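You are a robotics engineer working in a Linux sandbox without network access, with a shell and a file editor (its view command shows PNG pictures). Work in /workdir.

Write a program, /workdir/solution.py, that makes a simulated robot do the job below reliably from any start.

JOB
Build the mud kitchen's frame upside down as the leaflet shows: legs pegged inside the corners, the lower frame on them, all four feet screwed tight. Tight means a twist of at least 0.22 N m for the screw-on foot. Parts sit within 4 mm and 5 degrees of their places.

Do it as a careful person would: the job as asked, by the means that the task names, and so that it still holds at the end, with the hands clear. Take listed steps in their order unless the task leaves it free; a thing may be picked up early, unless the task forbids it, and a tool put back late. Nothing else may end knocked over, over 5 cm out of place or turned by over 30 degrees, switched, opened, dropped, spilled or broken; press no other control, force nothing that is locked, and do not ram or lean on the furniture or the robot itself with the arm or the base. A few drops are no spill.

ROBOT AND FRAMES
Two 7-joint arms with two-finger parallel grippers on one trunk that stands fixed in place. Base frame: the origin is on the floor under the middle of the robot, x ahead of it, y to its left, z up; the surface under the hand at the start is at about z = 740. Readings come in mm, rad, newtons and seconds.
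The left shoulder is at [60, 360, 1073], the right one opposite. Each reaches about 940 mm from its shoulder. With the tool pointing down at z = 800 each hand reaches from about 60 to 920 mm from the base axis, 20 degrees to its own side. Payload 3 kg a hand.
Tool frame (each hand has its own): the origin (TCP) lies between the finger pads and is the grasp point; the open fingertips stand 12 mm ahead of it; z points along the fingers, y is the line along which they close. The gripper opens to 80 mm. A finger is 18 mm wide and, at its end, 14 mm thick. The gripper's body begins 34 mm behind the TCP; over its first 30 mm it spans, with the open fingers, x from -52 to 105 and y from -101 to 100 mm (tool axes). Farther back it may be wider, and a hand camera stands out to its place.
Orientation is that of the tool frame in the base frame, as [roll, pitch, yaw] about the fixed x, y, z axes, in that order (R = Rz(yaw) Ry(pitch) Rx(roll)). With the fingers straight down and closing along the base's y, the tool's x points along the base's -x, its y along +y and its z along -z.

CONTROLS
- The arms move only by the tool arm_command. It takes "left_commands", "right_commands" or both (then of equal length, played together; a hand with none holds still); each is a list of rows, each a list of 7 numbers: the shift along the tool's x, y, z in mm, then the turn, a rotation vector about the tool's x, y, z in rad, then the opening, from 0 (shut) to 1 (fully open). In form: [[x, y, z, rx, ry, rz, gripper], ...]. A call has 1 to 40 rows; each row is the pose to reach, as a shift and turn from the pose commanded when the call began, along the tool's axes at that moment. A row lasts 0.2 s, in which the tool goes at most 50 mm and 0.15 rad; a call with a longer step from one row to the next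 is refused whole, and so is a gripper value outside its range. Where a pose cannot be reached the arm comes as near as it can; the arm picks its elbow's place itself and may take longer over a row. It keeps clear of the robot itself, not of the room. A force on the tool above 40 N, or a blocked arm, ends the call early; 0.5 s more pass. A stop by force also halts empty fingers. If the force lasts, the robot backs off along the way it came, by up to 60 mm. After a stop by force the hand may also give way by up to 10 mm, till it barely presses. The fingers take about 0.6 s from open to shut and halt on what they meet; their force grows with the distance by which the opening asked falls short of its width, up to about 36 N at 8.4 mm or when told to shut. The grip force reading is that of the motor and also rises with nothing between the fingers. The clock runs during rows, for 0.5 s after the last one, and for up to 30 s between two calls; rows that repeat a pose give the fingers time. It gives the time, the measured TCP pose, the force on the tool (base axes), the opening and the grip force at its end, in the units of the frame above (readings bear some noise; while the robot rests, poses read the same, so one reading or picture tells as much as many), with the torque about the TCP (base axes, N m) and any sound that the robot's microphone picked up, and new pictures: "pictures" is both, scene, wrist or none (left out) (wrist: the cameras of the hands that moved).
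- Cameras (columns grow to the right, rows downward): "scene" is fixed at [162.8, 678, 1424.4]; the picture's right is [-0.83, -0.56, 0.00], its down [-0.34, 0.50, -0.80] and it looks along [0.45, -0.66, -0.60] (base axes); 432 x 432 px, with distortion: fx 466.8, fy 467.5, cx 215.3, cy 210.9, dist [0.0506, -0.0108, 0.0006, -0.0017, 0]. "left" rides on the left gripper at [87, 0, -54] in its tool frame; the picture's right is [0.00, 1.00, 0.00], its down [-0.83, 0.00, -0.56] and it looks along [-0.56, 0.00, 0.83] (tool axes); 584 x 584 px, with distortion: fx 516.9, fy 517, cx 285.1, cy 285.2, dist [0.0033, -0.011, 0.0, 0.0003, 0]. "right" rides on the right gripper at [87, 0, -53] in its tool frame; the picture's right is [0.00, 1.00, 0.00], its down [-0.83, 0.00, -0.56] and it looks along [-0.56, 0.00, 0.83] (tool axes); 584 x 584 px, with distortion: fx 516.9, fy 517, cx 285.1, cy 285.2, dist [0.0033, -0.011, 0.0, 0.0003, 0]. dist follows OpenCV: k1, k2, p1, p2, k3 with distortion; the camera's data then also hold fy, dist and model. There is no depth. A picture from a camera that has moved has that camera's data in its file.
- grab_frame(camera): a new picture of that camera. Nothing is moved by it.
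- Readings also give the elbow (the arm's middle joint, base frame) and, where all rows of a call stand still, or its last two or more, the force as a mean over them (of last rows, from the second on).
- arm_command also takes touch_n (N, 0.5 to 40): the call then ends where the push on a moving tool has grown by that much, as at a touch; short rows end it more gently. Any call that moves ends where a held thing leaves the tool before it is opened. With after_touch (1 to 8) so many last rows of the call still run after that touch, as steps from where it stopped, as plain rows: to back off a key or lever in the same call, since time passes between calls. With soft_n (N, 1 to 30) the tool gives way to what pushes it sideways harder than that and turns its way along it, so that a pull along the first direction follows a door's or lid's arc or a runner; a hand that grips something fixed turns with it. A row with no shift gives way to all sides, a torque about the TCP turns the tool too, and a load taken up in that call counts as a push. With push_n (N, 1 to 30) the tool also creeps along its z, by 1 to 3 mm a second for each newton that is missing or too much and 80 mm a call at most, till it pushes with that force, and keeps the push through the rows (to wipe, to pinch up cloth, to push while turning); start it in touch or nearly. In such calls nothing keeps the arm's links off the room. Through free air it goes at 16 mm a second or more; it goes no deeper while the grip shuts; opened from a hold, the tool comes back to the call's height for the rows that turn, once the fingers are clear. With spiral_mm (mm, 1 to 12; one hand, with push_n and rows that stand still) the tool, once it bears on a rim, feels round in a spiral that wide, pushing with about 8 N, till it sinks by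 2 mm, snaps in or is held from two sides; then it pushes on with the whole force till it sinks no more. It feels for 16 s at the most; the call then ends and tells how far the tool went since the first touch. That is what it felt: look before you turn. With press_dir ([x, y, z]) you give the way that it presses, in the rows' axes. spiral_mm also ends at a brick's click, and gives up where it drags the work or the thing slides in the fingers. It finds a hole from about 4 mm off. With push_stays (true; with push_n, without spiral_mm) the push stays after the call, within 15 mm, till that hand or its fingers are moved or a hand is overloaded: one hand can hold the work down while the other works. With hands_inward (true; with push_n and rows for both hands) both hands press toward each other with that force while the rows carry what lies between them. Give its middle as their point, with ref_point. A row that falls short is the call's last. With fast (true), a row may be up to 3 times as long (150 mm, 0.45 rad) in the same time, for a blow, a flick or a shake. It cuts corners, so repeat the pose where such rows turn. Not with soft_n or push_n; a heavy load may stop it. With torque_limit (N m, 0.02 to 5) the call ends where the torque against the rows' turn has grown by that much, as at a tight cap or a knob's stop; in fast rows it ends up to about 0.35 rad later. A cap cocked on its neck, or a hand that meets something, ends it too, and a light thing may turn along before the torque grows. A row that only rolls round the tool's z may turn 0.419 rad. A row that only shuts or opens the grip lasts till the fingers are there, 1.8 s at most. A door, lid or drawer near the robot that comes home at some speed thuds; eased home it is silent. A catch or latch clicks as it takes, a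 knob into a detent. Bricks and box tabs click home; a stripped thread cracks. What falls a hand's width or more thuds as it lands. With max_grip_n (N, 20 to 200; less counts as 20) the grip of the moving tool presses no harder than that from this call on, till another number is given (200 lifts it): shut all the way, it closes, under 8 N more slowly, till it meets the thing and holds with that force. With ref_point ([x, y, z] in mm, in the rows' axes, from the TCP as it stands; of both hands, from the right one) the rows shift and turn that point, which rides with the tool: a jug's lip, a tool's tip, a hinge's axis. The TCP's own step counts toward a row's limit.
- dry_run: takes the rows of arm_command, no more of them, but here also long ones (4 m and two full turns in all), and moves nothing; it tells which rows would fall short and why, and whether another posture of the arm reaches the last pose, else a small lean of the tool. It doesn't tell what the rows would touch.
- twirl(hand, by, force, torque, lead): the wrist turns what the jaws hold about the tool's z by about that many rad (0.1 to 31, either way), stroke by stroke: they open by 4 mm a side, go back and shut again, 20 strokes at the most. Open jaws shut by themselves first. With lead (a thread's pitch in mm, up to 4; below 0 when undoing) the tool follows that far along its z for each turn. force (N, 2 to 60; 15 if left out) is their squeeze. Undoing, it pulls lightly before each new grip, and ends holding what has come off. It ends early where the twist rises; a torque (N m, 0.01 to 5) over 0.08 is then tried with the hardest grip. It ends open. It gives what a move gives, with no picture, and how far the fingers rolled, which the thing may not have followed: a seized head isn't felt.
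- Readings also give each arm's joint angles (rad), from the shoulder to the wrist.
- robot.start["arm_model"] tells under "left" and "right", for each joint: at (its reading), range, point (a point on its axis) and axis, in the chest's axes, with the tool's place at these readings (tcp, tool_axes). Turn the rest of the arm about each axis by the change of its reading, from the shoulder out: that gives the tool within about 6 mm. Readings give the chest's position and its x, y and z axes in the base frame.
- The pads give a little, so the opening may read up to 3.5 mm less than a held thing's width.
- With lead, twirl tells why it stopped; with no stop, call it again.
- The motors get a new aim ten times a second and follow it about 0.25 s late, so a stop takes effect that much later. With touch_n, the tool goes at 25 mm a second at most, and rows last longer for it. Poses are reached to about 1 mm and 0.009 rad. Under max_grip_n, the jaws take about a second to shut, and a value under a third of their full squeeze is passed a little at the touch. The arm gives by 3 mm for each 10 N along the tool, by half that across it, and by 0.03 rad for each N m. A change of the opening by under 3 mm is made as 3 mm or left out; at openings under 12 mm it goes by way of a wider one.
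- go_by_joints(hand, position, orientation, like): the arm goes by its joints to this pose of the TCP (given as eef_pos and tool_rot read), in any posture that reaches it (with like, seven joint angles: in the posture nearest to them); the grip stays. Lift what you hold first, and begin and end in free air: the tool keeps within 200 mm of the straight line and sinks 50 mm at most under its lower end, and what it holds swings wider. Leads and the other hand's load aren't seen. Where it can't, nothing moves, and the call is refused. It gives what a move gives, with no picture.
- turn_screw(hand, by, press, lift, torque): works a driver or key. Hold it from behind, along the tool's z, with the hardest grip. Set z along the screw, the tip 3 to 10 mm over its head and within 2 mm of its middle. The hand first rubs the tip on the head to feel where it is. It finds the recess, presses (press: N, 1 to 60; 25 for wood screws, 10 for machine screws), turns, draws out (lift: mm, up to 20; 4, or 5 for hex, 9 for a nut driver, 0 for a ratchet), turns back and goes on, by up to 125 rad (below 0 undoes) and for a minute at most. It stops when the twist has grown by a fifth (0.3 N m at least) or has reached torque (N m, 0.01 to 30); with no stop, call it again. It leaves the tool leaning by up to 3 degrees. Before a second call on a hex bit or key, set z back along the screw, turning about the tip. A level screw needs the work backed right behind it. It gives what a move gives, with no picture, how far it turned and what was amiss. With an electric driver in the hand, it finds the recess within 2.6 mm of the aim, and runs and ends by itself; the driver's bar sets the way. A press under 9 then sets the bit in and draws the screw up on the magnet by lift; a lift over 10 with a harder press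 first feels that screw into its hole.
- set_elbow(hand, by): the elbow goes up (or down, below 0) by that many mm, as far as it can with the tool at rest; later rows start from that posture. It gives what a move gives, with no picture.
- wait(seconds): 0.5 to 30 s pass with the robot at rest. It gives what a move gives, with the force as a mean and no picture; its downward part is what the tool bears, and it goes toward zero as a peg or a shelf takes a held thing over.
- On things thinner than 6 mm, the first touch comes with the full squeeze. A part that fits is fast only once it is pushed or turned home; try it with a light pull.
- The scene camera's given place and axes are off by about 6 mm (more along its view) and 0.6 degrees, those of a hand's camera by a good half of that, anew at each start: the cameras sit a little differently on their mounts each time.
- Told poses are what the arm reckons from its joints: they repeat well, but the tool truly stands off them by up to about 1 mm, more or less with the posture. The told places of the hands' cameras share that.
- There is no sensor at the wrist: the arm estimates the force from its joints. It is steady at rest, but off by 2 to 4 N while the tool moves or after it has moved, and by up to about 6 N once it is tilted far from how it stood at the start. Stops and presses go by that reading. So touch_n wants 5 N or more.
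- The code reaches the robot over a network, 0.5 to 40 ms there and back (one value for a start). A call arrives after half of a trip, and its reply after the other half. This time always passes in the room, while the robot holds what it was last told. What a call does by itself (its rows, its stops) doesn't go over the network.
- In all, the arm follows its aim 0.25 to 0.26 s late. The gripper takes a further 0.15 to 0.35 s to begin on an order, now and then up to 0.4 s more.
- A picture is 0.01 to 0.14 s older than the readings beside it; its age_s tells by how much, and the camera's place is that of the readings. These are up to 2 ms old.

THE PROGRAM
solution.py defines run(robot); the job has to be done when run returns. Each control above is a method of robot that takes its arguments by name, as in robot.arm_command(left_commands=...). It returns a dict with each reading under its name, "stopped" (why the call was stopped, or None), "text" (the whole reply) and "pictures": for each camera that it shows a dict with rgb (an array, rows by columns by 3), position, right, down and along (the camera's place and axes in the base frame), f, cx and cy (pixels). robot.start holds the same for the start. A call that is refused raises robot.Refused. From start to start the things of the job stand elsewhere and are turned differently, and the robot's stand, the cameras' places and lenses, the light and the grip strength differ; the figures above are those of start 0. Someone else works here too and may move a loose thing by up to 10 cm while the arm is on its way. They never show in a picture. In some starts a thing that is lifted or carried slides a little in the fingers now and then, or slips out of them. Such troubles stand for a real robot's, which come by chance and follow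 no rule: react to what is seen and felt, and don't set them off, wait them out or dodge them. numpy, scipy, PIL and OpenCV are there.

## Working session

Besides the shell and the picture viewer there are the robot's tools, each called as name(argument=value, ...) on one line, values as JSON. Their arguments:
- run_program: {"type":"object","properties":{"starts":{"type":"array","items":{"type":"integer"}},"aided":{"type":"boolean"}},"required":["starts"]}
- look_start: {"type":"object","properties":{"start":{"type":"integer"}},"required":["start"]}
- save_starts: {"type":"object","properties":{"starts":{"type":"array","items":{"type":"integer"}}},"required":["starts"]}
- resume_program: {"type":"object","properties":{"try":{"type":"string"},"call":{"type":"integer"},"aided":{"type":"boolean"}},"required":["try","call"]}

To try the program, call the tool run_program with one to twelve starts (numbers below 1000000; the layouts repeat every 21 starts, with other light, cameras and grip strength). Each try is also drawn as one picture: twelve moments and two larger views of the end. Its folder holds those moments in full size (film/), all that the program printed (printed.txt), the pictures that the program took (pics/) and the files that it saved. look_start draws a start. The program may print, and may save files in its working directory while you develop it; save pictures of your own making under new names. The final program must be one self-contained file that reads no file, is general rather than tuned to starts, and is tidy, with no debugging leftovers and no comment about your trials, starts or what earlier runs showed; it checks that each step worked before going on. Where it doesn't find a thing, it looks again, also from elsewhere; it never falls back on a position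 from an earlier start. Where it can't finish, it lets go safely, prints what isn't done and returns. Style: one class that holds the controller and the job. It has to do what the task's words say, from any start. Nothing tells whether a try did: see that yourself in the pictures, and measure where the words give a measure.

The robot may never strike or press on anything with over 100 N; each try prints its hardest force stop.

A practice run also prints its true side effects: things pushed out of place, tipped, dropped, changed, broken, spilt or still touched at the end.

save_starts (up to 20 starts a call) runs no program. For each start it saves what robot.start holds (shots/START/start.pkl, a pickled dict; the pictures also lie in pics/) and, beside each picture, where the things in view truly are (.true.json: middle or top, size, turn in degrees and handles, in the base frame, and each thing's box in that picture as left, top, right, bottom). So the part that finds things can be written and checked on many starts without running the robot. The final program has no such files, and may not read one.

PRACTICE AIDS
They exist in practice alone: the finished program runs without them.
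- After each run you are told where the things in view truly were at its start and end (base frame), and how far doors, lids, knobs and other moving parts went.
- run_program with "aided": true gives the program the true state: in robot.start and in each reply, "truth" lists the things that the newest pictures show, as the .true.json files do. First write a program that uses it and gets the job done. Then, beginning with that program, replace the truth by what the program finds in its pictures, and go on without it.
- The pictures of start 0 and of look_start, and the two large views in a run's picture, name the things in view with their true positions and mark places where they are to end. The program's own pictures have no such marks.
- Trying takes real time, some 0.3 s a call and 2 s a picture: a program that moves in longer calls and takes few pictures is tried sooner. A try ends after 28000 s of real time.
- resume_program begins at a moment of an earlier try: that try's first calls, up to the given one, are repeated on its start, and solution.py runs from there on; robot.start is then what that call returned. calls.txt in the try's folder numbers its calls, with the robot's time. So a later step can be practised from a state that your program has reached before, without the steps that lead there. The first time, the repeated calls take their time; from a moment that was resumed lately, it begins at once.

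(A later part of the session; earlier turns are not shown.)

```bash
cd /workdir && sed -n 850,1270p solution.py
```

```text
        peaks = np.argwhere((best == ndimage.maximum_filter(best, 9)) & (best > 0.2))
        peaks = sorted(map(tuple, peaks), key=lambda at: -best[at])[:count]
        return [Record(kind=kind, p=places[at], R=turn(Z * best_yaw[at]) @ rest, score=best[at]) for at in peaks]

    def agreement(self, part, views, known):
        """The share of the part's visible body that has its colour, and how many points that rests on."""
        (solid, colour), marks = LOOKS[part.kind][0], []
        middle = solid.corners.mean(0)
        points = (middle + (solid.corners - middle) * np.linspace(0, 0.7, 6)[:, None, None]).reshape(-1, 3)
        points = points @ part.R.T + part.p
        for view in views:
            seen = self.labels_at(view, self.labels(view), points)
            shown = (seen != UNKNOWN) & ~self.hidden(view, points, others=[k for k in known if k is not part])
            marks.append((seen[shown] == colour) | (seen[shown] == PALE) & (colour == WOOD))
        marks = np.concatenate(marks)
        return marks.sum() / max(len(marks), 1), len(marks)

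    def resting(self, kind, views, known):
        """Parts of this kind that the views show resting on the table, besides the known ones."""
        count = COUNT[kind] - len(self.of_kind(kind)) + 4
        tried = [part for rest in RESTS[kind] for part in self.candidates(kind, rest, views, known, count)]
        tried += [self.end_for_end(part) for part in tried if abs(part.R[2, 2]) < 0.5 and kind != 'foot']
        return [part for part in tried if self.clearance(part, known) > -12 and self.confirm(part, views, known)]

    def perched(self, views):
        """Missing pegs and feet that the views show on top of other parts."""
        tried = [part for kind in self.missing() if kind in ('peg', 'foot') for rest in RESTS[kind] for level in PERCHES
                 for part in self.candidates(kind, rest, views, self.parts, 3, TABLE + level)]
        return [part for part in tried if self.clearance(part, self.parts) < 12
                and self.confirm(part, views, self.parts, ANYHOW) and part.quality > 0.6]

    @staticmethod
    def end_for_end(part):
        """The part turned half round about the vertical through its body's middle."""
        middle = part.p + part.R @ LOOKS[part.kind][0][0].corners.mean(0)
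        half_turn = turn(Z * np.pi)
        return Record(kind=part.kind, p=middle + half_turn @ (part.p - middle), R=half_turn @ part.R)

    def strange_lines(self, view):
        """The ends of the picture's straight edges along wood that no known part accounts for."""
        ends = cv2.createLineSegmentDetector().detect(cv2.cvtColor(view.rgb, cv2.COLOR_RGB2GRAY))[0].reshape(-1, 2, 2)
        strange = cv2.dilate((self.labels(view) == WOOD).astype(np.uint8), np.ones((7, 7)))
        for part in self.parts:
            if part.kind == 'leaflet':
                strange[self.outline(view, SHAPES[part.kind].solids, part.p, part.R, 0)] = 0
            points, tangents = self.visible_edges(view, part)
            dashes = self.project(view, part.p + (points[:, None] + tangents[:, None] * [[-4], [4]]) @ part.R.T)[0]
            cv2.polylines(strange, dashes.round().astype(np.int32), False, 0, 4)
        return ends[cv2.remap(strange, points_on(ends).astype(np.float32), None, cv2.INTER_NEAREST).mean(1) > 0.6]

    def on_lines(self, views, charts, points, tangents):
        """The share of the views in which each point lies on a charted line of its own direction."""
        hits, shown = 0, 4
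        for view, chart in zip(views, charts):
            ahead = self.project(view, points + tangents)[0] - self.project(view, points)[0]
            seen = self.labels_at(view, chart, points)
            hits += (seen > 1) & (np.abs(wrap(seen - np.arctan2(ahead[..., 1], ahead[..., 0]), np.pi)) < 0.08)
            shown += seen > 0
        return hits / shown

    def strange_edges(self, views):
        """The clearest straight edges in space that no known part accounts for, and each view's chart of such lines."""
        charts, fans, edges, distinct = [], [], [], []
        for view in views:
            ends, (eye, R) = self.strange_lines(view), self.camera(view)
            charts.append(np.ones(view.rgb.shape[:2], np.float32))
            for a, b in ends:
                cv2.line(charts[-1], a.round().astype(int), b.round().astype(int), float(heading(b - a) + 2 * np.pi), 2)
            ends = (ends[np.linalg.norm(ends[:, 1] - ends[:, 0], axis=1) > 40] - view.lens[2:]) / view.lens[:2]
            fans.append((eye, unit(np.concatenate([ends, np.ones_like(ends[..., :1])], -1) @ R.T)))
        for (eye, rays), (other_eye, bounds) in itertools.permutations(fans, 2):
            planes = np.cross(bounds[:, 0], bounds[:, 1])
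            ends = eye + rays * (planes @ (other_eye - eye) / (rays @ planes.T)).transpose(2, 0, 1)[..., None]
            sight = ends.mean(2) - other_eye
            ends = ends[(np.cross(bounds[:, None, 0], sight) * np.cross(sight, bounds[:, None, 1])).sum(-1) > 0]
            edges.append(ends[np.all((ends[..., 2] > TABLE + 7) & (ends[..., 2] < TABLE + 230), 1)])
        edges = np.concatenate(edges)
        middles, lengths = edges.mean(1), np.linalg.norm(edges[:, 1] - edges[:, 0], axis=1)
        within = np.max([depth_in(SHAPES[part.kind].solids, (middles - part.p) @ part.R) for part in self.parts], 0)
        kept = (lengths > 50) & (lengths < 340) & (within < -5) & (depth_in([self.table_top], middles) > 0)
        edges, lengths = edges[kept], lengths[kept]
        support = self.on_lines(views, charts, points_on(edges), unit(edges[:, 1:] - edges[:, :1])).sum(1)
        for edge in edges[np.argsort(-support * np.sqrt(lengths))[:400]]:
            if all(np.linalg.norm(np.cross(edge - a, unit(b - a)), axis=1).max() > 8 for a, b in distinct):
                distinct.append(edge)
        return distinct[:12], charts

    def leaning(self, kinds, views):
        """Legs and rails of these kinds that the views show in any pose, also on top of other things."""
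        edges, charts = self.strange_edges(views) if kinds else ([], [])
        found = []
        for kind in kinds:
            body, (points, tangents) = LOOKS[kind][0][0].corners, SHAPES[kind].samples[::2, :2].transpose(1, 0, 2)
            tried = []
            for edge, way, rest, side, end in itertools.product(edges, (1, -1), LYING[kind], (1, -1), (1, 0, -1)):
                run = way * (edge[1] - edge[0])
                across = unit(np.cross(Z, run))
                axes, half = np.c_[unit(run), across, np.cross(unit(run), across)], np.ptp(body @ rest.T, axis=0) / 2
                middle = edge.mean(0) - axes @ (end * (half[0] - np.linalg.norm(run) / 2), side * half[1], half[2])
                tried.append(Record(kind=kind, p=middle - axes @ rest @ body.mean(0), R=axes @ rest))
            if tried:
                support = self.on_lines(views, charts, np.array([points @ part.R.T + part.p for part in tried]),
                                        np.array([tangents @ part.R.T for part in tried])).sum(1)
                found += [tried[i] for i in np.argsort(-support)[:16]]
        return [part for part in found if self.confirm(part, views, self.parts, ANYHOW) and part.quality > 0.6]

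    def confirm(self, part, views, known, spread=ON_TABLE):
        """Fits a resting part to the views, and tells whether they bear it out."""
        others = [other for other in known if other is not part]
        tries = []
        for yaw in (0, 30, -30) if part.kind == 'leg' and part.R[2, 2] > 0.9 else (0,):
            tries.append(Record(kind=part.kind, p=part.p, R=turn(Z * yaw * DEG) @ part.R))
            round_foot = part.kind == 'foot' and abs(part.R[2, 2]) > 0.9
            self.fit(tries[-1:], views, [spread[:5] + [1e-5 if round_foot else 0.1]], (8, 5, 3, 2), others)
            if tries[-1].quality > 0.75:
                break
        best = max(tries, key=lambda tried: tried.quality)
        if (best.quality < 0.45 or best.support < 20 or self.clearance(best, others) < -TOUCHING
                or self.height(best) < -3 or self.agreement(best, views, others)[0] < 0.6):
            return False
        vars(part).update(vars(best))
        return True

    @staticmethod
    def height(part):
        """How far the part's lowest corner is over the table."""
        return (SHAPES[part.kind].corners @ part.R[2]).min() + part.p[2] - TABLE

    def clearance(self, part, others):
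        if not others:
            return np.inf
        return gaps(blocks_at(SHAPES[part.kind].blocks, part.p[None], part.R[None]), self.obstacles(parts=others))[0]

    def learn_table_top(self, views):
        places = self.grid(*WORKSPACE, TABLE, 6.0)
        green = self.evidence(views, [self.labels(view) for view in views], places, GREEN) > 0.55
        regions, _ = ndimage.label(ndimage.binary_opening(green, iterations=3))
        sizes = np.bincount(regions.ravel())
        sizes[0] = 0
        outline = cv2.convexHull(places[sizes[regions] > 0.1 * sizes.max()][:, :2].astype(np.float32))[:, 0]
        self.table_top = prism(outline, 0, 2 * TABLE)
        self.table_area = list(zip(outline.min(0), outline.max(0)))

    def first_sight(self, views):
        """Finds the parts by colour and learns from them how the cameras sit."""
        self.learn_table_colour(views)
        self.learn_table_top(views)
        for kind, count in COUNT.items():
            for part in self.candidates(kind, np.eye(3), views, self.parts, count + 3):
                if part.score > 0.5 and self.clearance(part, self.parts) > -8 and len(self.of_kind(kind)) < count:
                    self.parts.append(part)
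        self.fit(self.parts, views, [ON_TABLE] * len(self.parts), (14, 10, 7, 5, 3, 2), cameras=True)
        for leaflet in self.candidates('leaflet', np.eye(3), views, [], 1):
            leaflet.R = turn(Z * wrap(heading(leaflet.R[:, 0]), np.pi))
            self.fit([leaflet], views, [ON_TABLE], (16, 12, 8, 5, 3))
            self.parts.append(leaflet)

    def take_stock(self, views):
        """Brings all poses up to date, and searches the table for what isn't where it was."""
        first = not self.parts
        if first:
            self.first_sight(views)
        self.adopt_frame(views)
        doubtful = []
        for part in self.loose():
            confirmed = self.confirm(part, views, self.parts)
            if not confirmed or part.quality < 0.65:
                self.parts.remove(part)
                doubtful += [part] * confirmed
        while self.adopt(doubtful + self.search(views)) or self.adopt(self.perched(views)):
            pass
        if first:
            parts = self.loose() + [self.frame]
            self.fit(parts, views, [ON_TABLE] * len(parts), (3, 2), cameras=True)
        for part in self.loose('leg') + self.loose('foot'):
            self.orient(part, views)

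    def search(self, views):
        """What the views show of the missing parts; each may come up several times."""
        found = [part for kind in self.missing() for part in self.resting(kind, views, self.parts)]
        return found + self.leaning([kind for kind in self.missing() if kind in LYING], views)

    def adopt(self, found):
        """Takes the clearest of the found parts for the missing ones. Tells whether there were any."""
        added = []
        for part in sorted(found, key=lambda part: -part.quality):
            if (part.kind in self.missing() and self.clearance(part, self.parts) > -TOUCHING
                    and (not added or part.kind not in LYING or part.quality > added[0].quality - 0.2)):
                self.parts.append(part)
                added.append(part)
        return bool(added)

    def missing(self):
        return [kind for kind, count in COUNT.items() if len(self.of_kind(kind)) < count]

    def adopt_frame(self, views):
        """Measures or finds the frame, keeps it the same way round as before, and checks what should sit in it."""
        for frame in self.of_kind('frame'):
            if not self.confirm(frame, views, self.loose() + self.of_kind('leaflet')):
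                self.parts.remove(frame)
        if not self.of_kind('frame'):
            self.parts += sorted(self.resting('frame', views, []), key=lambda frame: frame.quality)[-1:]
        if not self.of_kind('frame'):
            raise Setback('the frame is not to be seen')
        before, self.frame = self.frame, self.of_kind('frame')[0]
        if before is not None and self.frame.R[:, 0] @ before.R[:, 0] < 0:
            self.frame.R = self.frame.R @ turn(Z * np.pi)
        self.settle()
        for seat in self.seats:
            if seat.part and self.agreement(seat.part, views, self.parts)[0] < 0.4:
                self.parts.remove(seat.part)
                seat.part, seat.done = None, False

    def settle(self):
        """Lets the fitted parts follow the frame."""
        for seat in self.seats:
            if seat.part:
                seat.part.p, seat.part.R = pose_in(self.frame, seat.p, seat.R)

    def orient(self, part, views):
        """Turns a leg's or a foot's pose so that its hole is on the faces where the views show one."""
        if part.kind == 'leg':
            holes = [self.hole_evidence(part, views, 15 * face + LEG_HOLE * Z, face, Z) for face in (X, -X, Y, -Y)]
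            if sum(holes[2:]) > sum(holes[:2]):
                part.R = part.R @ turn(Z * np.pi / 2)
        elif self.hole_evidence(part, views, FOOT_HEIGHT * Z, Z, X) > self.hole_evidence(part, views, 0 * Z, -Z, X):
            part.p, part.R = pose_in(part, FOOT_HEIGHT * Z, FLIPPED)

    def hole_evidence(self, part, views, centre, normal, beside):
        """Above zero if the views show a dark spot at this point of a part's face, below if they show none."""
        spots = np.array([(0, 0), (-1.5, 0), (1.5, 0), (0, -1.5), (0, 1.5), (0, -13), (0, -10), (0, 10), (0, 13)])
        points = pose_in(part, centre + spots @ [np.cross(beside, normal), beside], part.R)[0]
        evidence = 0.0
        for view in views:
            pixels, depth = self.project(view, points)
            facing = unit(self.camera(view)[0] - points[0]) @ part.R @ normal
            if facing > 0.2 and np.all(self.in_picture(view, pixels, depth) & ~self.hidden(view, points, part)):
                column, row = pixels.round().astype(int).T
                light = view.image[row, column].mean(1)
                darkness = 1 - light[:5].min() / max(np.median(light[5:]), 1)
                evidence += facing * np.clip(darkness - 0.2, -0.2, 0.2)
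        return evidence

    def stud_tip(self, view, expected):
        """Finds a stud's flat end near where it is expected: an even disc that differs from all around it."""
        places = expected + self.grid((-10, 10), (-10, 10), 0, 0.25).reshape(-1, 3)
        spokes = turn(Z * np.arange(16)[:, None] * np.pi / 8) @ X
        points = places[:, None] + np.concatenate([spokes * radius for radius in (1.2, 2.6, 3.5)])
        colours = cv2.remap(view.image, self.project(view, points)[0].astype(np.float32), None, cv2.INTER_LINEAR)
        contrast = np.linalg.norm(colours - colours[:, :32].mean(1, keepdims=True), axis=2)
        score = np.quantile(contrast[:, 32:], 0.25, axis=1) / (contrast[:, :32].mean(1) + 3)
        return places[score.argmax()] if score.max() > 2.3 else expected

    def of_kind(self, kind, parts=None):
        return [part for part in (self.parts if parts is None else parts) if part.kind == kind]

    # ---------------------------------------------------------------- choosing grasps and places

    def loose(self, kind=None):
        seated = [seat.part for seat in self.seats]
        return [part for part in self.parts if part.kind not in ('frame', 'leaflet') and part not in seated
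                and kind in (None, part.kind)]

    def astray(self, part):
        """Whether the part lies otherwise than right way up on the bare table."""
        return part.R[2, 2] < (0.98 if part.kind == 'peg' else 0.999) or self.height(part) > 3

    def open_seats(self, kind):
        return [seat for seat in self.seats if seat.kind == kind and seat.part is None]

    def ease(self, hand, places, turns, opening, fixed, backs=(0, 45, 100)):
        """How comfortably the arm holds each pose and backs away from it: up to 30, below zero if it can't."""
        ease = np.full(len(places), 30.0)
        for back in backs[:2]:
            ease = np.minimum(ease, self.posture(hand, places - back * turns[:, :, 2], turns).slack)
        for back in backs:
            left = np.flatnonzero(ease > 0)
            if len(left):
                blocks = self.arm_blocks(hand, places[left] - back * turns[left, :, 2], turns[left], opening)
                room = np.minimum(gaps(blocks, fixed, 20), self.headroom(blocks[:, 4:]) - 5)
                ease[left] = np.minimum(ease[left], 2 * room - 3)
        return ease

    def off_table(self, places, turns):
        """How far the tool must rise from each pose for its fingers to clear the table."""
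        return (2.5 - self.headroom(blocks_at(hand_blocks(40)[:2], places, turns))).clip(0)

    @staticmethod
    def covered(part, fixed):
        """Whether one of the fixed blocks overhangs the part, so that lifting it would take that along."""
        blocks = blocks_at(SHAPES[part.kind].blocks, part.p + np.outer((0, 12, 28), Z), np.array([part.R] * 3))
        room = gaps(blocks, fixed, 5)
        return room.min() < min(room[0], 3) - 2

    def grasps(self, part, fixed, fitting, hands=HANDS):
        """The ways to take the part among the fixed blocks, best first. Each has the tool's pose in its frame.

        The hand comes from above; only to a standing leg may it come from the side, as the last choice.
        """
        table, ways, in_order = GRASPS[part.kind], [], not self.astray(part)
        steep = -(part.R @ table.R)[:, 2, 2] > (FROM_SIDE if part.kind == 'leg' and in_order else FROM_ABOVE)
        index = np.flatnonzero(table.fits & in_order if fitting else steep)
        if not len(index) or self.covered(part, fixed):
            return ways
        places, turns = pose_in(part, table.p[index], table.R[index])
        rise, tilts = self.off_table(places, turns), np.arccos(-turns[:, 2, 2].clip(-1, 1))
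        places[:, 2] += rise
        for hand in hands:
            ease = np.where(rise < 9, self.ease(hand, places, turns, table.opening, fixed), -1)
            twist = self.posture(hand, places, turns).twist
            merit = ease - table.cost[index] - np.abs(twist) - 12 * tilts * (not fitting)
            merit -= 30 * (np.cos(tilts) < FROM_ABOVE)
            for i in np.flatnonzero(ease > 0):
                failed = self.failures.count((part, hand, index[i]))
                ways.append(Record(hand=hand, p=(places[i] - part.p) @ part.R, R=table.R[index[i]], index=index[i],
                                   ease=ease[i], twist=twist[i], merit=merit[i] - 12 * failed, first=None))
        return sorted(ways, key=lambda way: -way.merit)

    def seat_ease(self, hand, seat, frame, grasps):
        """How comfortably the hand brings a part to its seat in a frame that stands so, for each of the grasps."""
        table = GRASPS[seat.kind]
        alike = (seat.R @ seat.alike)[:, None]
        places, turns = pose_in(frame, seat.p + (alike @ table.p[grasps, :, None])[..., 0], alike @ table.R[grasps])
        places, turns = places.reshape(-1, 3), turns.reshape(-1, 3, 3)
        fixed = self.obstacles(parts=self.of_kind('leaflet'))
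        ease = self.ease(hand, places, turns, table.opening, fixed, (0, 70))
        if seat.kind == 'peg':
            places = places - (PEG_SHAFT + 16) * frame.R @ seat.R[:, 0]
            ease = np.minimum(ease, self.ease(hand, places, turns, table.opening, fixed, (0, 70)) + 10)
        return ease.reshape(len(alike), -1).max(0)

    def frame_way(self, goal):
        """Frame poses along its way to the goal, lifted over the flat parts."""
        lift = FRAME_LIFT * Z
        places, turns = self.line((self.frame.p + lift, self.frame.R), (goal.p + lift, goal.R), 20.0)
        return np.vstack([self.frame.p + lift, places]), np.concatenate([self.frame.R[None], turns])

    def frame_sweep(self, goal):
        """The blocks that the frame fills on its way to the goal and there."""
        outer = blocks_of([SHAPES['frame'].bounds])
        there = blocks_at(outer, goal.p, goal.R)
        return there if goal is self.frame else np.concatenate([there, blocks_at(outer, *self.frame_way(goal))[:, 0]])

    def in_the_way(self, goal):
        """The loose parts that keep the frame from going to the goal."""
        if goal is self.frame:
            return []
        sweep = self.frame_sweep(goal)
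        return [part for part in self.loose() if gaps(self.obstacles(parts=[part])[None], sweep[:1])[0] < 12
                or part.kind == 'leg' and gaps(self.obstacles(parts=[part])[None], sweep)[0] < 18]

    def later_obstacles(self, part, frame):
        """What will stand about when the part's turn comes, with the frame standing so."""
        kinds = ORDER[ORDER.index(part.kind) + 1:] + ('leaflet',)
        others = [other for other in self.loose() + self.of_kind('leaflet') if other.kind in kinds]
        blocks = BUILT[:1] if part.kind == 'leg' else BUILT
        return np.concatenate([self.obstacles([part], others), blocks_at(blocks, frame.p, frame.R)])

    def shut_in(self, part):
        """Whether no hand could take the part in any way when its turn comes."""
        return not self.grasps(part, self.later_obstacles(part, self.work_pose), False)

    def pairings(self, kind, frame, later=False):
        """Shares out the loose parts of a kind among its open seats, as things stand now or will stand later.

        Each pair names the hands that reach the seat, and the best way to take the part for it, if there is one.
        Where no hand reaches a seat in comfort, the better one has to make do.
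        """
        parts, seats = self.loose(kind), self.open_seats(kind)
        fitting = np.flatnonzero(GRASPS[kind].fits)
        serves = {(seat, hand): self.seat_ease(hand, seat, frame, fitting) for seat in seats for hand in HANDS}
        for seat in seats:
            allowance = np.clip(9 - max(serves[seat, hand][0] for hand in HANDS), 0, 19)
            serves.update({(seat, hand): serves[seat, hand] + allowance for hand in HANDS})
        costs, pairs = np.zeros((len(parts), len(seats))), {}
        for i, part in enumerate(parts):
            ways = self.grasps(part, self.later_obstacles(part, frame) if later else self.obstacles([part]), True)
            for j, seat in enumerate(seats):
                merits = {way: way.merit + serves[seat, way.hand][way.index] for way in ways
                          if min(way.ease, serves[seat, way.hand][way.index]) > 4 * later}
                way = max(merits, key=merits.get, default=None)
                distance = np.linalg.norm(pose_in(frame, seat.p, seat.R)[0] - part.p)
                costs[i, j] = (distance / 100) ** 2 - merits.get(way, -200)
                pairs[i, j] = Record(part=part, seat=seat, way=way,
                                     hands=[hand for hand in HANDS if serves[seat, hand][0] > 8])
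        return [pairs[at] for at in zip(*linear_sum_assignment(costs))]

    def outlook(self):
        """The pairings of all loose parts, each as it will be when its turn comes."""
        return [pair for kind in ORDER for pair in self.pairings(kind, self.work_pose, later=True)]

    def work_poses(self):
        """The frame poses in which a hand reaches every seat, those with least to be moved first."""
        frame = self.frame
        yaw = heading(frame.R[:, 0])
        turns = [turn(Z * (yaw + wrap(to * DEG - yaw, np.pi))) for to in range(70, 111, 10)]
        goals = [frame] + [Record(kind='frame', p=np.array([x, y, TABLE]), R=R)
                           for x in range(520, 721, 20) for y in range(-160, 161, 20) for R in turns]
        rigid = self.obstacles(self.loose())
        stuck, costs = {part for part in self.loose() if not self.grasps(part, rigid, False)}, {}
        for goal in goals:
            footprint = pose_in(goal, SHAPES['frame'].bounds.corners, goal.R)[0]
            inside = depth_in([self.table_top], footprint).min()
            if (goal is frame or inside > -45) and stuck.isdisjoint(blocking := self.in_the_way(goal)):
                costs[goal] = ((goal is not frame) * (1 + np.linalg.norm(goal.p[:2] - (600, 0)) / 100 + (inside < 10))
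                               + len(blocking) + 0.4 * len(self.of_kind('leg', blocking)))
        for goal in sorted(costs, key=costs.get):
            if (all(any(self.seat_ease(hand, seat, goal, [0])[0] > 15 for hand in HANDS) for seat in self.seats)
                    and (goal is frame or self.frame_grasp(goal, self.loose()))):
                yield goal

    def choose_work_pose(self):
        """Settles where to build, by thinking some clearly different poses through."""
        costs = {}
        for goal in self.work_poses():
            if all(other is self.frame or np.abs(goal.p - other.p).max() > 25 or goal.R[0] @ other.R[0] < 0.98
                   for other in costs):
                costs[goal] = self.rehearse(goal)
                if len(costs) >= 4 and min(costs.values()) < 20 or len(costs) >= 25:
                    break
        if not costs:
```

```bash
cd /workdir && sed -n 1270,1680p solution.py
```

```text
        if not costs:
            raise Setback('there is no room to build')
        self.work_pose, self.sited = min(costs, key=costs.get), True

    def rehearse(self, goal):
        """How many moves it takes to get ready for building at the goal; 20 and more if that can't be done."""
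        poses = {part: (part.p, part.R) for part in self.parts}
        self.work_pose, moves = goal, 0
        while moves < 15 and (plan := self.next_clearing()):
            plan.part.p, plan.part.R = plan.spot.p, plan.spot.R
            moves += 2 if plan.part is self.frame else 1
            if plan.part is self.frame:
                self.work_pose = self.frame
        moves += sum(20 if self.shut_in(pair.part) else 5 for pair in self.outlook() if not pair.way)
        moves += 100 * (self.work_pose is not self.frame)
        for part, pose in poses.items():
            part.p, part.R = pose
        return moves

    def next_clearing(self):
        """What to move next so that the frame stands at its work pose and all parts can be taken; None if nothing."""
        blocking, pairs = self.in_the_way(self.work_pose), self.outlook()
        awkward = sorted((pair for pair in pairs if pair.part in blocking or not pair.way),
                         key=lambda pair: pair.part not in blocking)
        plan = (first_of(self.parking(pair.part, pair.hands) for pair in awkward)
                or first_of(self.making_room(pair.part, pairs) for pair in awkward)
                or first_of(self.parking(pair.part, hands=None) for pair in awkward
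                            if pair.part in blocking or self.shut_in(pair.part)))
        if plan or blocking or self.work_pose is self.frame:
            return plan
        way = self.frame_grasp(self.work_pose)
        return way and Record(part=self.frame, way=way, spot=self.work_pose)

    def frame_grasp(self, goal, without=()):
        """A way to hold the frame's crossbar with which it can be carried to the goal, or None."""
        fixed = self.obstacles([self.frame, *without])
        places, turns = self.frame_way(goal)
        if gaps(blocks_at(BUILT[:1], places, turns), fixed).min() > 5:
            for way in self.grasps(self.frame, fixed, False):
                if self.ease(way.hand, places + turns @ way.p, turns @ way.R, 50, fixed, (-FRAME_LIFT, 0)).min() > 0:
                    return way
        return None

    def free_places(self, part, reserved):
        """Poses, right way up, clear of all else, of the frame's way and of the reserved blocks; nearest first."""
        model = SHAPES[part.kind]
        spots = self.grid((360, 840), (-720, 720), TABLE - model.corners[:, 2].min(), 30).reshape(-1, 3)
        turns = turn(Z * np.arange(-180, 180, 30)[:, None] * DEG) @ turn(Z * heading(part.R[:, 0]))
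        places, turns = np.repeat(spots, len(turns), 0), np.tile(turns, (len(spots), 1, 1))
        kept = depth_in([self.table_top], places[:, None] + model.bounds.corners @ turns.transpose(0, 2, 1)).min(1) > 20
        places, turns = places[kept], turns[kept]
        blocks = blocks_at(blocks_of([model.bounds]), places, turns)
        sweep = self.frame_sweep(self.work_pose)
        fixed = np.concatenate([self.obstacles([part, self.frame]), sweep if part.kind == 'leg' else sweep[:1],
                                self.frame_sweep(self.frame), reserved])
        room = gaps(blocks, fixed, 50)
        swing = np.linalg.norm(turn_of(turns @ part.R.T), axis=1)
        cost = np.linalg.norm(places - part.p, axis=1) + 40 * swing - 4 * room
        for pair in self.outlook() if part.kind == 'leg' else ():
            if pair.part.kind != 'leg' and not pair.way:
                cost += 6 * (220 - np.linalg.norm(places - pair.part.p, axis=1)).clip(0)
        order = np.argsort(cost)
        order = order[room[order] > 16]
        return places[order], turns[order]

    def parking(self, part, hands, reserved=NOTHING):
        """A way to hold the part and a place to put it, from which one of the hands can fit it later; or None.

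        With no hands named, any place will do from which it can be taken again.
        """
        ways = self.grasps(part, self.obstacles([part]), False)
        if self.astray(part):
            ways = [way for way in ways if -way.R[2, 2] > FROM_ABOVE]
        return self.setting_down(part, ways, hands, reserved)

    def retrieval(self, part, hands):
        """The plainest move that brings an awkward part nearer to being fitted by one of the hands; or None."""
        ways = self.grasps(part, self.obstacles([part]), False)
        if plan := self.parking(part, hands) or self.tipping(part, ways):
            return plan
        passes = self.handovers(part, ways)
        light = [other for other in self.loose() if other.kind != 'leg' or self.astray(other)]
        return (self.setting_down(part, passes, hands, NOTHING)
                or self.astray(part) and (self.parking(part, None) or self.setting_down(part, passes, None, NOTHING))
                or self.making_room(part, self.outlook()) or self.dragging(part, []) or self.dragging(part, light))

    def tipping(self, part, ways):
        """For a foot that stands on its rim, a way to lean it so far that it settles right way up; or None."""
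        if part.kind != 'foot' or abs(part.R[2, 2]) > 0.5:
            return None
        axis, middle = unit(np.cross(part.R[:, 2], Z)), pose_in(part, FOOT_HEIGHT / 2 * Z, UPRIGHT)[0]
        for lean, way in itertools.product((75, 60, 45), ways):
            R = turn(axis * lean * DEG) @ part.R
            spot = Record(kind='foot', p=middle - FOOT_HEIGHT / 2 * R[:, 2], R=R)
            spot.p[2] -= self.height(spot)
            spot.settled = Record(p=np.r_[spot.p[:2], TABLE], R=turn(axis * 90 * DEG) @ part.R)
            p, R = pose_in(spot, way.p[None], way.R[None])
            if self.ease(way.hand, p, R, GRASPS['foot'].opening, self.obstacles([part]))[0] > 0:
                return Record(part=part, way=way, spot=spot)
        return None

    def dragging(self, part, pushed):
        """A fingertip's press on a low part, and a spot where it can be taken to slide it to; or None.

        On its way it may shove the pushed parts along.
        """
        def handy(spot):
            return sum(way.ease > 8 for way in self.grasps(spot, firm, False)) >= 2

        fixed, firm, body = self.obstacles([part]), self.obstacles([part] + pushed), LOOKS[part.kind][0][0].corners
        corners, sizes = pose_in(part, body, UPRIGHT)[0], np.ptp(body, axis=0)
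        if corners[:, 2].max() > TABLE + 40 or handy(part):
            return None
        reach = part.R[:, sizes.argmax()] * (1, 1, 0) * max(sizes.max() / 2 - 20, 0)
        points = np.r_[corners.mean(0)[:2], corners[:, 2].max()] + np.outer((0, 0.5, -0.5, 1, -1), reach)
        turns = np.tile(PRESS_TURNS, (len(points), 1, 1))
        places = np.repeat(points, len(PRESS_TURNS), 0) - 12 * turns[:, :, 2] + 9 * np.abs(turns[:, 2, :1]) * Z
        presses = {hand: np.flatnonzero(self.ease(hand, places, turns, 0, fixed) > 0) for hand in HANDS}
        for length, direction in itertools.product(range(40, 280, 30), turn(Z * np.arange(18)[:, None] * 20 * DEG) @ X):
            shifts = np.outer(range(0, length + 1, 10), direction)
            spot = Record(kind=part.kind, p=part.p + shifts[-1], R=part.R)
            room = gaps(blocks_at(SHAPES[part.kind].blocks, part.p + shifts, np.array([part.R] * len(shifts))), firm)
            inside = depth_in([self.table_top], corners.mean(0) + shifts[-1])
            if room.min() > min(room[0], 5) - 1 and inside > 70 and handy(spot):
                for hand, index in presses.items():
                    eases = [self.ease(hand, places[index] + by, turns[index], 0, fixed) for by in shifts[1::3]]
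                    ease = np.min(eases, 0)
                    for i in index[ease > max(0, min(ease.max(initial=0) / 2, 15))]:
                        if (part, hand, -i) not in self.failures:
                            press = Record(hand=hand, p=(places[i] - part.p) @ part.R, R=part.R.T @ turns[i], index=-i)
                            return Record(part=part, way=None, press=press, spot=spot)
        return None

    def handovers(self, part, ways):
        """Ways for the other hand to take the part by its top from a hand that holds it up in one of these ways."""
        table, found = GRASPS[part.kind], []
        tops = np.flatnonzero(table.R[:, 2, 2] < -0.9)

        def swept(p, R, opening):
            blocks = [blocks_at(hand_blocks(opening), p - back * R[..., 2], R) for back in (0, 30, 60)]
            return np.concatenate(blocks, -3)

        for first in ways:
            if sum(way.first.hand == first.hand for way in found) < 3:
                opening = round(self.grip_width(part, part.R @ first.R)) + 8
                apart = gaps(swept(table.p[tops], table.R[tops], table.opening), swept(first.p, first.R, opening), 15)
                if apart.max() > 4:
                    choices = tops[np.argsort(table.cost[tops] - apart)[:np.sum(apart > max(4, apart.max() - 4))]]
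                    found += itertools.islice(self.meetings(part, first, choices[:24]), 1)
        return found

    def meetings(self, part, first, choices):
        """Poses in the air at which the other hand can take the part, with one of the chosen grasps; best first."""
        table, giver, taker = GRASPS[part.kind], first.hand, self.other(first.hand)
        slack = self.posture(giver, MEETING_PLACE, MEETING_TURNS).slack
        giving, slack = MEETING_TURNS[slack > 30], slack[slack > 30]
        turns = giving @ first.R.T
        places = MEETING_PLACE - turns @ first.p
        taking = turns[:, None] @ table.R[choices]
        grips = places[:, None] + table.p[choices] @ turns.transpose(0, 2, 1)
        posture = self.posture(taker, grips, taking)
        merit = (np.minimum(posture.slack, slack[:, None]).clip(max=120) - 2 * table.cost[choices]
                 - 100 * np.maximum(taking[..., 2, 2], giving[:, None, 2, 2]) - 1000 * (posture.slack < 30))
        fixed = self.obstacles([part])
        for i, j in np.c_[np.unravel_index(np.argsort(-merit, None)[:20], merit.shape)]:
            moving = [self.arm_blocks(giver, MEETING_PLACE[None], giving[i, None], table.opening),
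                      self.arm_blocks(taker, grips[i, j, None], taking[i, j, None], table.opening),
                      blocks_at(SHAPES[part.kind].blocks, places[i, None], turns[i, None])]
            if (posture.slack[i, j] > 30 and gaps(np.concatenate(moving, 1), fixed)[0] > 30
                    and gaps(moving[0][:, -5:], moving[1][0, -5:])[0] > 30):
                yield Record(hand=taker, p=table.p[choices[j]], R=table.R[choices[j]], twist=posture.twist[i, j],
                             merit=first.merit + merit[i, j] / 10, first=first, air=Record(p=places[i], R=turns[i]))

    def setting_down(self, part, ways, hands, reserved):
        """The best of the ways together with a spot on which it sets the part down right way up; or None."""
        if not ways:
            return None
        fixed, opening = self.obstacles([part]), GRASPS[part.kind].opening
        places, turns = self.free_places(part, reserved)
        later, suits, plans = self.later_obstacles(part, self.work_pose), {}, {}
        for hand in HANDS:
            for way in [way for way in ways if way.hand == hand][:20]:
                tool_places, tool_turns = places + turns @ way.p, turns @ way.R
                posture = self.posture(hand, tool_places, tool_turns)
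                near = np.flatnonzero((posture.slack > 20) & (np.abs(posture.twist - way.twist) < 2.5))
                near = near[self.off_table(tool_places[near], tool_turns[near]) < 3][:600] if len(near) else near
                for i in near[self.ease(hand, tool_places[near], tool_turns[near], opening, fixed) > 15][:150]:
                    spot = Record(kind=part.kind, p=places[i], R=turns[i])
                    if i not in suits:
                        retakes = self.grasps(spot, later, bool(hands), hands or HANDS)
                        suits[i] = any(retake.ease > 15 for retake in retakes)
                    if suits[i]:
                        plans[hand] = Record(part=part, way=way, spot=spot)
                        break
                if hand in plans:
                    break
        return min(plans.values(), key=lambda plan: np.linalg.norm(plan.spot.p - part.p) - 10 * plan.way.merit,
                   default=None)

    def making_room(self, part, pairs):
        """How to put aside one of the fewest loose parts that keep the hands from this one; or None."""
        others = {other: self.obstacles(parts=[other]) for other in self.loose() if other is not part}
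        covering, choices = [other for other, own in others.items() if self.covered(part, own)], []
        for way in self.grasps(part, self.obstacles(self.loose()), False)[:60]:
            p, R = pose_in(part, way.p, way.R)
            places = p - np.outer((0, 45, 100), R[:, 2])
            blocks = self.arm_blocks(way.hand, places, np.array([R] * 3), GRASPS[part.kind].opening)
            hindering = [other for other, own in others.items() if gaps(blocks, own).min() < 4 or other in covering]
            choices.append((hindering, np.concatenate(blocks)))
        hindering, room = min(choices, key=lambda choice: len(choice[0]), default=([], NOTHING))
        return first_of(self.parking(pair.part, pair.hands, room) for pair in pairs if pair.part in hindering)

    # ---------------------------------------------------------------- looking, taking and putting down

    @staticmethod
    def survey_pose(hand, x, y, yaw):
        side = 1 if hand == 'left' else -1
        return np.array([x, side * y, 1200.0]), aim(side * yaw * DEG)

    def go_home(self, hand):
        """Takes the hand aside, and its arm back to the usual posture if that has drifted."""
        p, R = self.survey_pose(hand, *SURVEY[-1])
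        there = np.linalg.norm(self.tool(hand)[0] - p) < 30 or self.travel(hand, p, R)
        drift = np.abs(np.subtract(self.now[hand + '_joint angles'], HOME_JOINTS)).max()
        if there and drift > 0.6 and self.held[hand] is None:
            with contextlib.suppress(self.robot.Refused):
                self.take(self.robot.go_by_joints(hand=hand, position=self.now[hand + '_eef_pos'],
                                                  orientation=self.now[hand + '_tool_rot'], like=HOME_JOINTS))

    def go(self, hand, p, R):
        """Travels to the pose, with the other hand out of the way."""
        self.go_home(self.other(hand))
        arrived = self.travel(hand, p, R)
        if self.held[hand]:
            self.check_grip(hand)
        if not arrived:
            raise Setback(f"the {hand} hand didn't get through")

    def survey(self):
        """Looks the whole table over with both hands, and from other places too if something isn't found."""
        self.unseen, views = UNSEEN, []
        for hand in sorted(HANDS, key=lambda hand: -abs(self.tool(hand)[0][1])) * 2:
            self.go_home(hand)
        for aside in (0, 60, -60):
            for hand in HANDS:
                self.opening[hand] = 80
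                for x, y, yaw in SURVEY:
                    if self.travel(hand, *self.survey_pose(hand, x + aside, y - abs(aside), yaw + aside / 2)):
                        views.append(self.look(hand))
                self.go_home(hand)
            self.take_stock(views)
            if not self.missing():
                break
        self.unseen = NOTHING
        self.work_pose, self.sited = self.frame, len(self.open_seats('leg')) < COUNT['leg']

    def look_at(self, hand, target, distance, tilts, yaws=np.arange(24) * 15 * DEG):
        """A view with the target in its middle, from the handiest of the given tool turns."""
        turns = np.array([aim(yaw, tilt * DEG) for tilt in tilts for yaw in yaws])
        places = target - turns @ (CAMERA_PLACE + distance * CAMERA_AXIS)
        posture = self.posture(hand, places, turns)
        cost = np.abs(posture.twist - self.posture(hand, *self.tool(hand)).twist) + np.arange(len(turns)) // len(yaws)
        self.go_home(self.other(hand))
        usable = np.flatnonzero((posture.slack > 8) & (self.room(hand, places, turns) > 12))
        for i in usable[np.argsort(cost[usable])][:4]:
            self.travel(hand, places[i], turns[i])
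            p, R = self.tool(hand)
            if np.linalg.norm((target - p) @ R - CAMERA_PLACE - distance * CAMERA_AXIS) < 60:
                return self.look(hand)
        raise Setback(f"the {hand} hand didn't get a view")

    def hover(self, hand, p, R):
        """A view of a grasp, from over it."""
        self.go(hand, self.within_reach(hand, p + R @ (25, 0, -110), R), R)
        self.raise_elbow(hand)
        return self.look(hand)

    def recheck(self, part, view):
        """Measures a resting part anew, and makes sure that its neighbours are where they were."""
        before, confirmed = part.p, self.confirm(part, [view], self.parts)
        if part.kind == 'foot' and abs(part.R[2, 2]) > 0.9:
            self.orient(part, [view])
        if not confirmed or np.linalg.norm(part.p - before) > 10:
            raise Setback(f"the {part.kind} isn't where it was")
        for other in self.loose():
            share, count = self.agreement(other, [view], self.parts)
            if count > 30 and share < 0.25:
                raise Setback(f"a {other.kind} isn't where it was")

    def hold(self, hand, part):
        p, R = self.tool(hand)
        part.in_hand = (part.p - p) @ R, R.T @ part.R
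        self.held[hand] = part

    def tool_for(self, hand, p, R):
        """The tool's pose that puts what it holds at this pose."""
        offset, turned = self.held[hand].in_hand
        facing = R @ turned.T
        return p - facing @ offset, facing

    def carry(self, hand, poses, step, **options):
        """Takes what the hand holds through the poses. Returns why it stopped early, if it did."""
        stops = [self.tool(hand)] + [self.tool_for(hand, *pose) for pose in poses]
        pieces = [self.line(start, end, step) for start, end in zip(stops, stops[1:])]
        stopped = self.follow(hand, *(np.concatenate(x) for x in zip(*pieces)), **options)
        self.check_grip(hand)
        return stopped

    def bring(self, hand, p, R):
        """Carries what the hand holds through free air to the pose, and returns the view from there."""
        self.go(hand, *self.tool_for(hand, p, R))
        return self.check_load(hand)

    @staticmethod
    def grip_width(part, R):
        """How wide the part is between the fingers of a tool that is turned so."""
        return GRASPS[part.kind].widths[np.abs(R[:, 1] @ part.R).argmax()]

    def gripping(self, hand):
        return self.held[hand] is not None and self.width(hand) > min(GRASPS[self.held[hand].kind].widths) / 2

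    def spans(self, hand, part):
        """Whether the fingers stand as far apart as the part is wide."""
        return abs(self.width(hand) - self.grip_width(part, self.tool(hand)[1])) < 4

    def check_grip(self, hand):
        if not self.spans(hand, self.held[hand]):
            raise Setback(f"the {self.held[hand].kind} isn't between the fingers as it should be")

    def check_load(self, hand):
        """Measures how the part sits in the fingers, and returns the view."""
        self.check_grip(hand)
        part, view, axes = self.held[hand], self.look(hand), np.kron(np.eye(2), self.tool(hand)[1])
        firm, slid = (Record(kind=part.kind, p=part.p, R=part.R) for _ in range(2))
        for tried, spread in (firm, IN_HAND[part.kind]), (slid, SLID):
            self.fit([tried], [view], [axes @ np.diag(np.square(spread)) @ axes.T], (8, 5, 3, 2),
                     [self.frame] * (part.kind in ('peg', 'leg')))
        far = np.linalg.norm(slid.p - firm.p) > 3.5 or np.linalg.norm(turn_of(firm.R.T @ slid.R)) > 4 * DEG
        best = slid if slid.quality > firm.quality + 0.1 and (far or firm.quality < 0.55) else firm
        if best.quality < LEAST_QUALITY[part.kind]:
            raise Setback(f'the {part.kind} sits badly in the fingers')
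        vars(part).update(vars(best))
        self.hold(hand, part)
        return view

    def pick(self, part, way):
        """Looks at the part once more, takes it in this way and lifts it a little."""
        hand, table = way.hand, GRASPS[part.kind]
        self.attempt = part, hand, way.index
        self.opening[hand] = table.opening
        self.recheck(part, self.hover(hand, *pose_in(part, way.p, way.R)))
        p, R = pose_in(part, way.p, way.R)
        self.go(hand, p - 40 * R[:, 2], R)
        self.move(hand, p - 20 * R[:, 2], R, step=20)
        if self.move(hand, p, R, step=10, touch_n=12):
            raise Setback(f'the fingers met something on the way to the {part.kind}')
        self.set_jaws(hand, 0, max_grip_n=200)
        self.hold(hand, part)
        part.origin = Record(p=part.p, R=part.R)
        self.check_grip(hand)
        self.shift(hand, FRAME_LIFT * Z, step=15)
        self.check_load(hand)

    def hand_over(self, way):
        """Passes what one hand holds to the other, which takes it in this way."""
        giver, taker = way.first.hand, way.hand
        part = self.held[giver]
        self.bring(giver, way.air.p, way.air.R)
        p, R = pose_in(part, way.p, way.R)
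        self.opening[taker] = GRASPS[part.kind].opening
        if not self.travel(taker, p - 60 * R[:, 2], R):
            raise Setback(f"the {taker} hand didn't get through")
        self.move(taker, p - 30 * R[:, 2], R, step=15)
        if not self.move(taker, p, R, step=5, touch_n=10):
            self.set_jaws(taker, 0, max_grip_n=200)
        if not self.spans(taker, part):
            self.draw_off(taker, GRASPS[part.kind].opening, 70)
            raise Setback(f"the {part.kind} doesn't pass from hand to hand")
        self.held[giver] = None
        self.hold(taker, part)
        self.draw_off(giver, self.width(giver) + 8, 70)

    def draw_off(self, hand, opening, back):
        """Opens the fingers and draws them away along their own axis."""
        self.set_jaws(hand, opening)
        self.held[hand] = None
        self.shift(hand, -back * self.tool(hand)[1][:, 2], step=25)

    def let_go(self, hand, back=55):
        self.draw_off(hand, GRASPS[self.held[hand].kind].opening, back)

    def put_down(self, hand, spot):
        """Lowers the held part from just over the spot till it rests there, and checks that it does."""
        part = self.held[hand]
        self.move(hand, *self.tool_for(hand, spot.p - Z, spot.R), step=4, touch_n=10)
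        grasp = self.tool(hand)
        self.let_go(hand)
        rest = getattr(spot, 'settled', spot)
        part.p, part.R = rest.p, rest.R
        self.recheck(part, self.hover(hand, *grasp))

    def free_hands(self):
        """Puts what the hands still hold back where it was taken, and raises them clear of the work."""
        for hand, part in self.held.items():
            if self.gripping(hand):
                if part.kind == 'peg' and self.clearance(part, [self.frame]) < 3:
                    self.shift(hand, -(PEG_SHAFT + 5) * unit(part.R[:, 0] * (1, 1, 0)), step=8)
                self.shift(hand, 35 * Z, step=8)
            if self.gripping(hand):
                if self.travel(hand, *self.tool_for(hand, part.origin.p + 30 * Z, part.origin.R)):
                    self.put_down(hand, part.origin)
```

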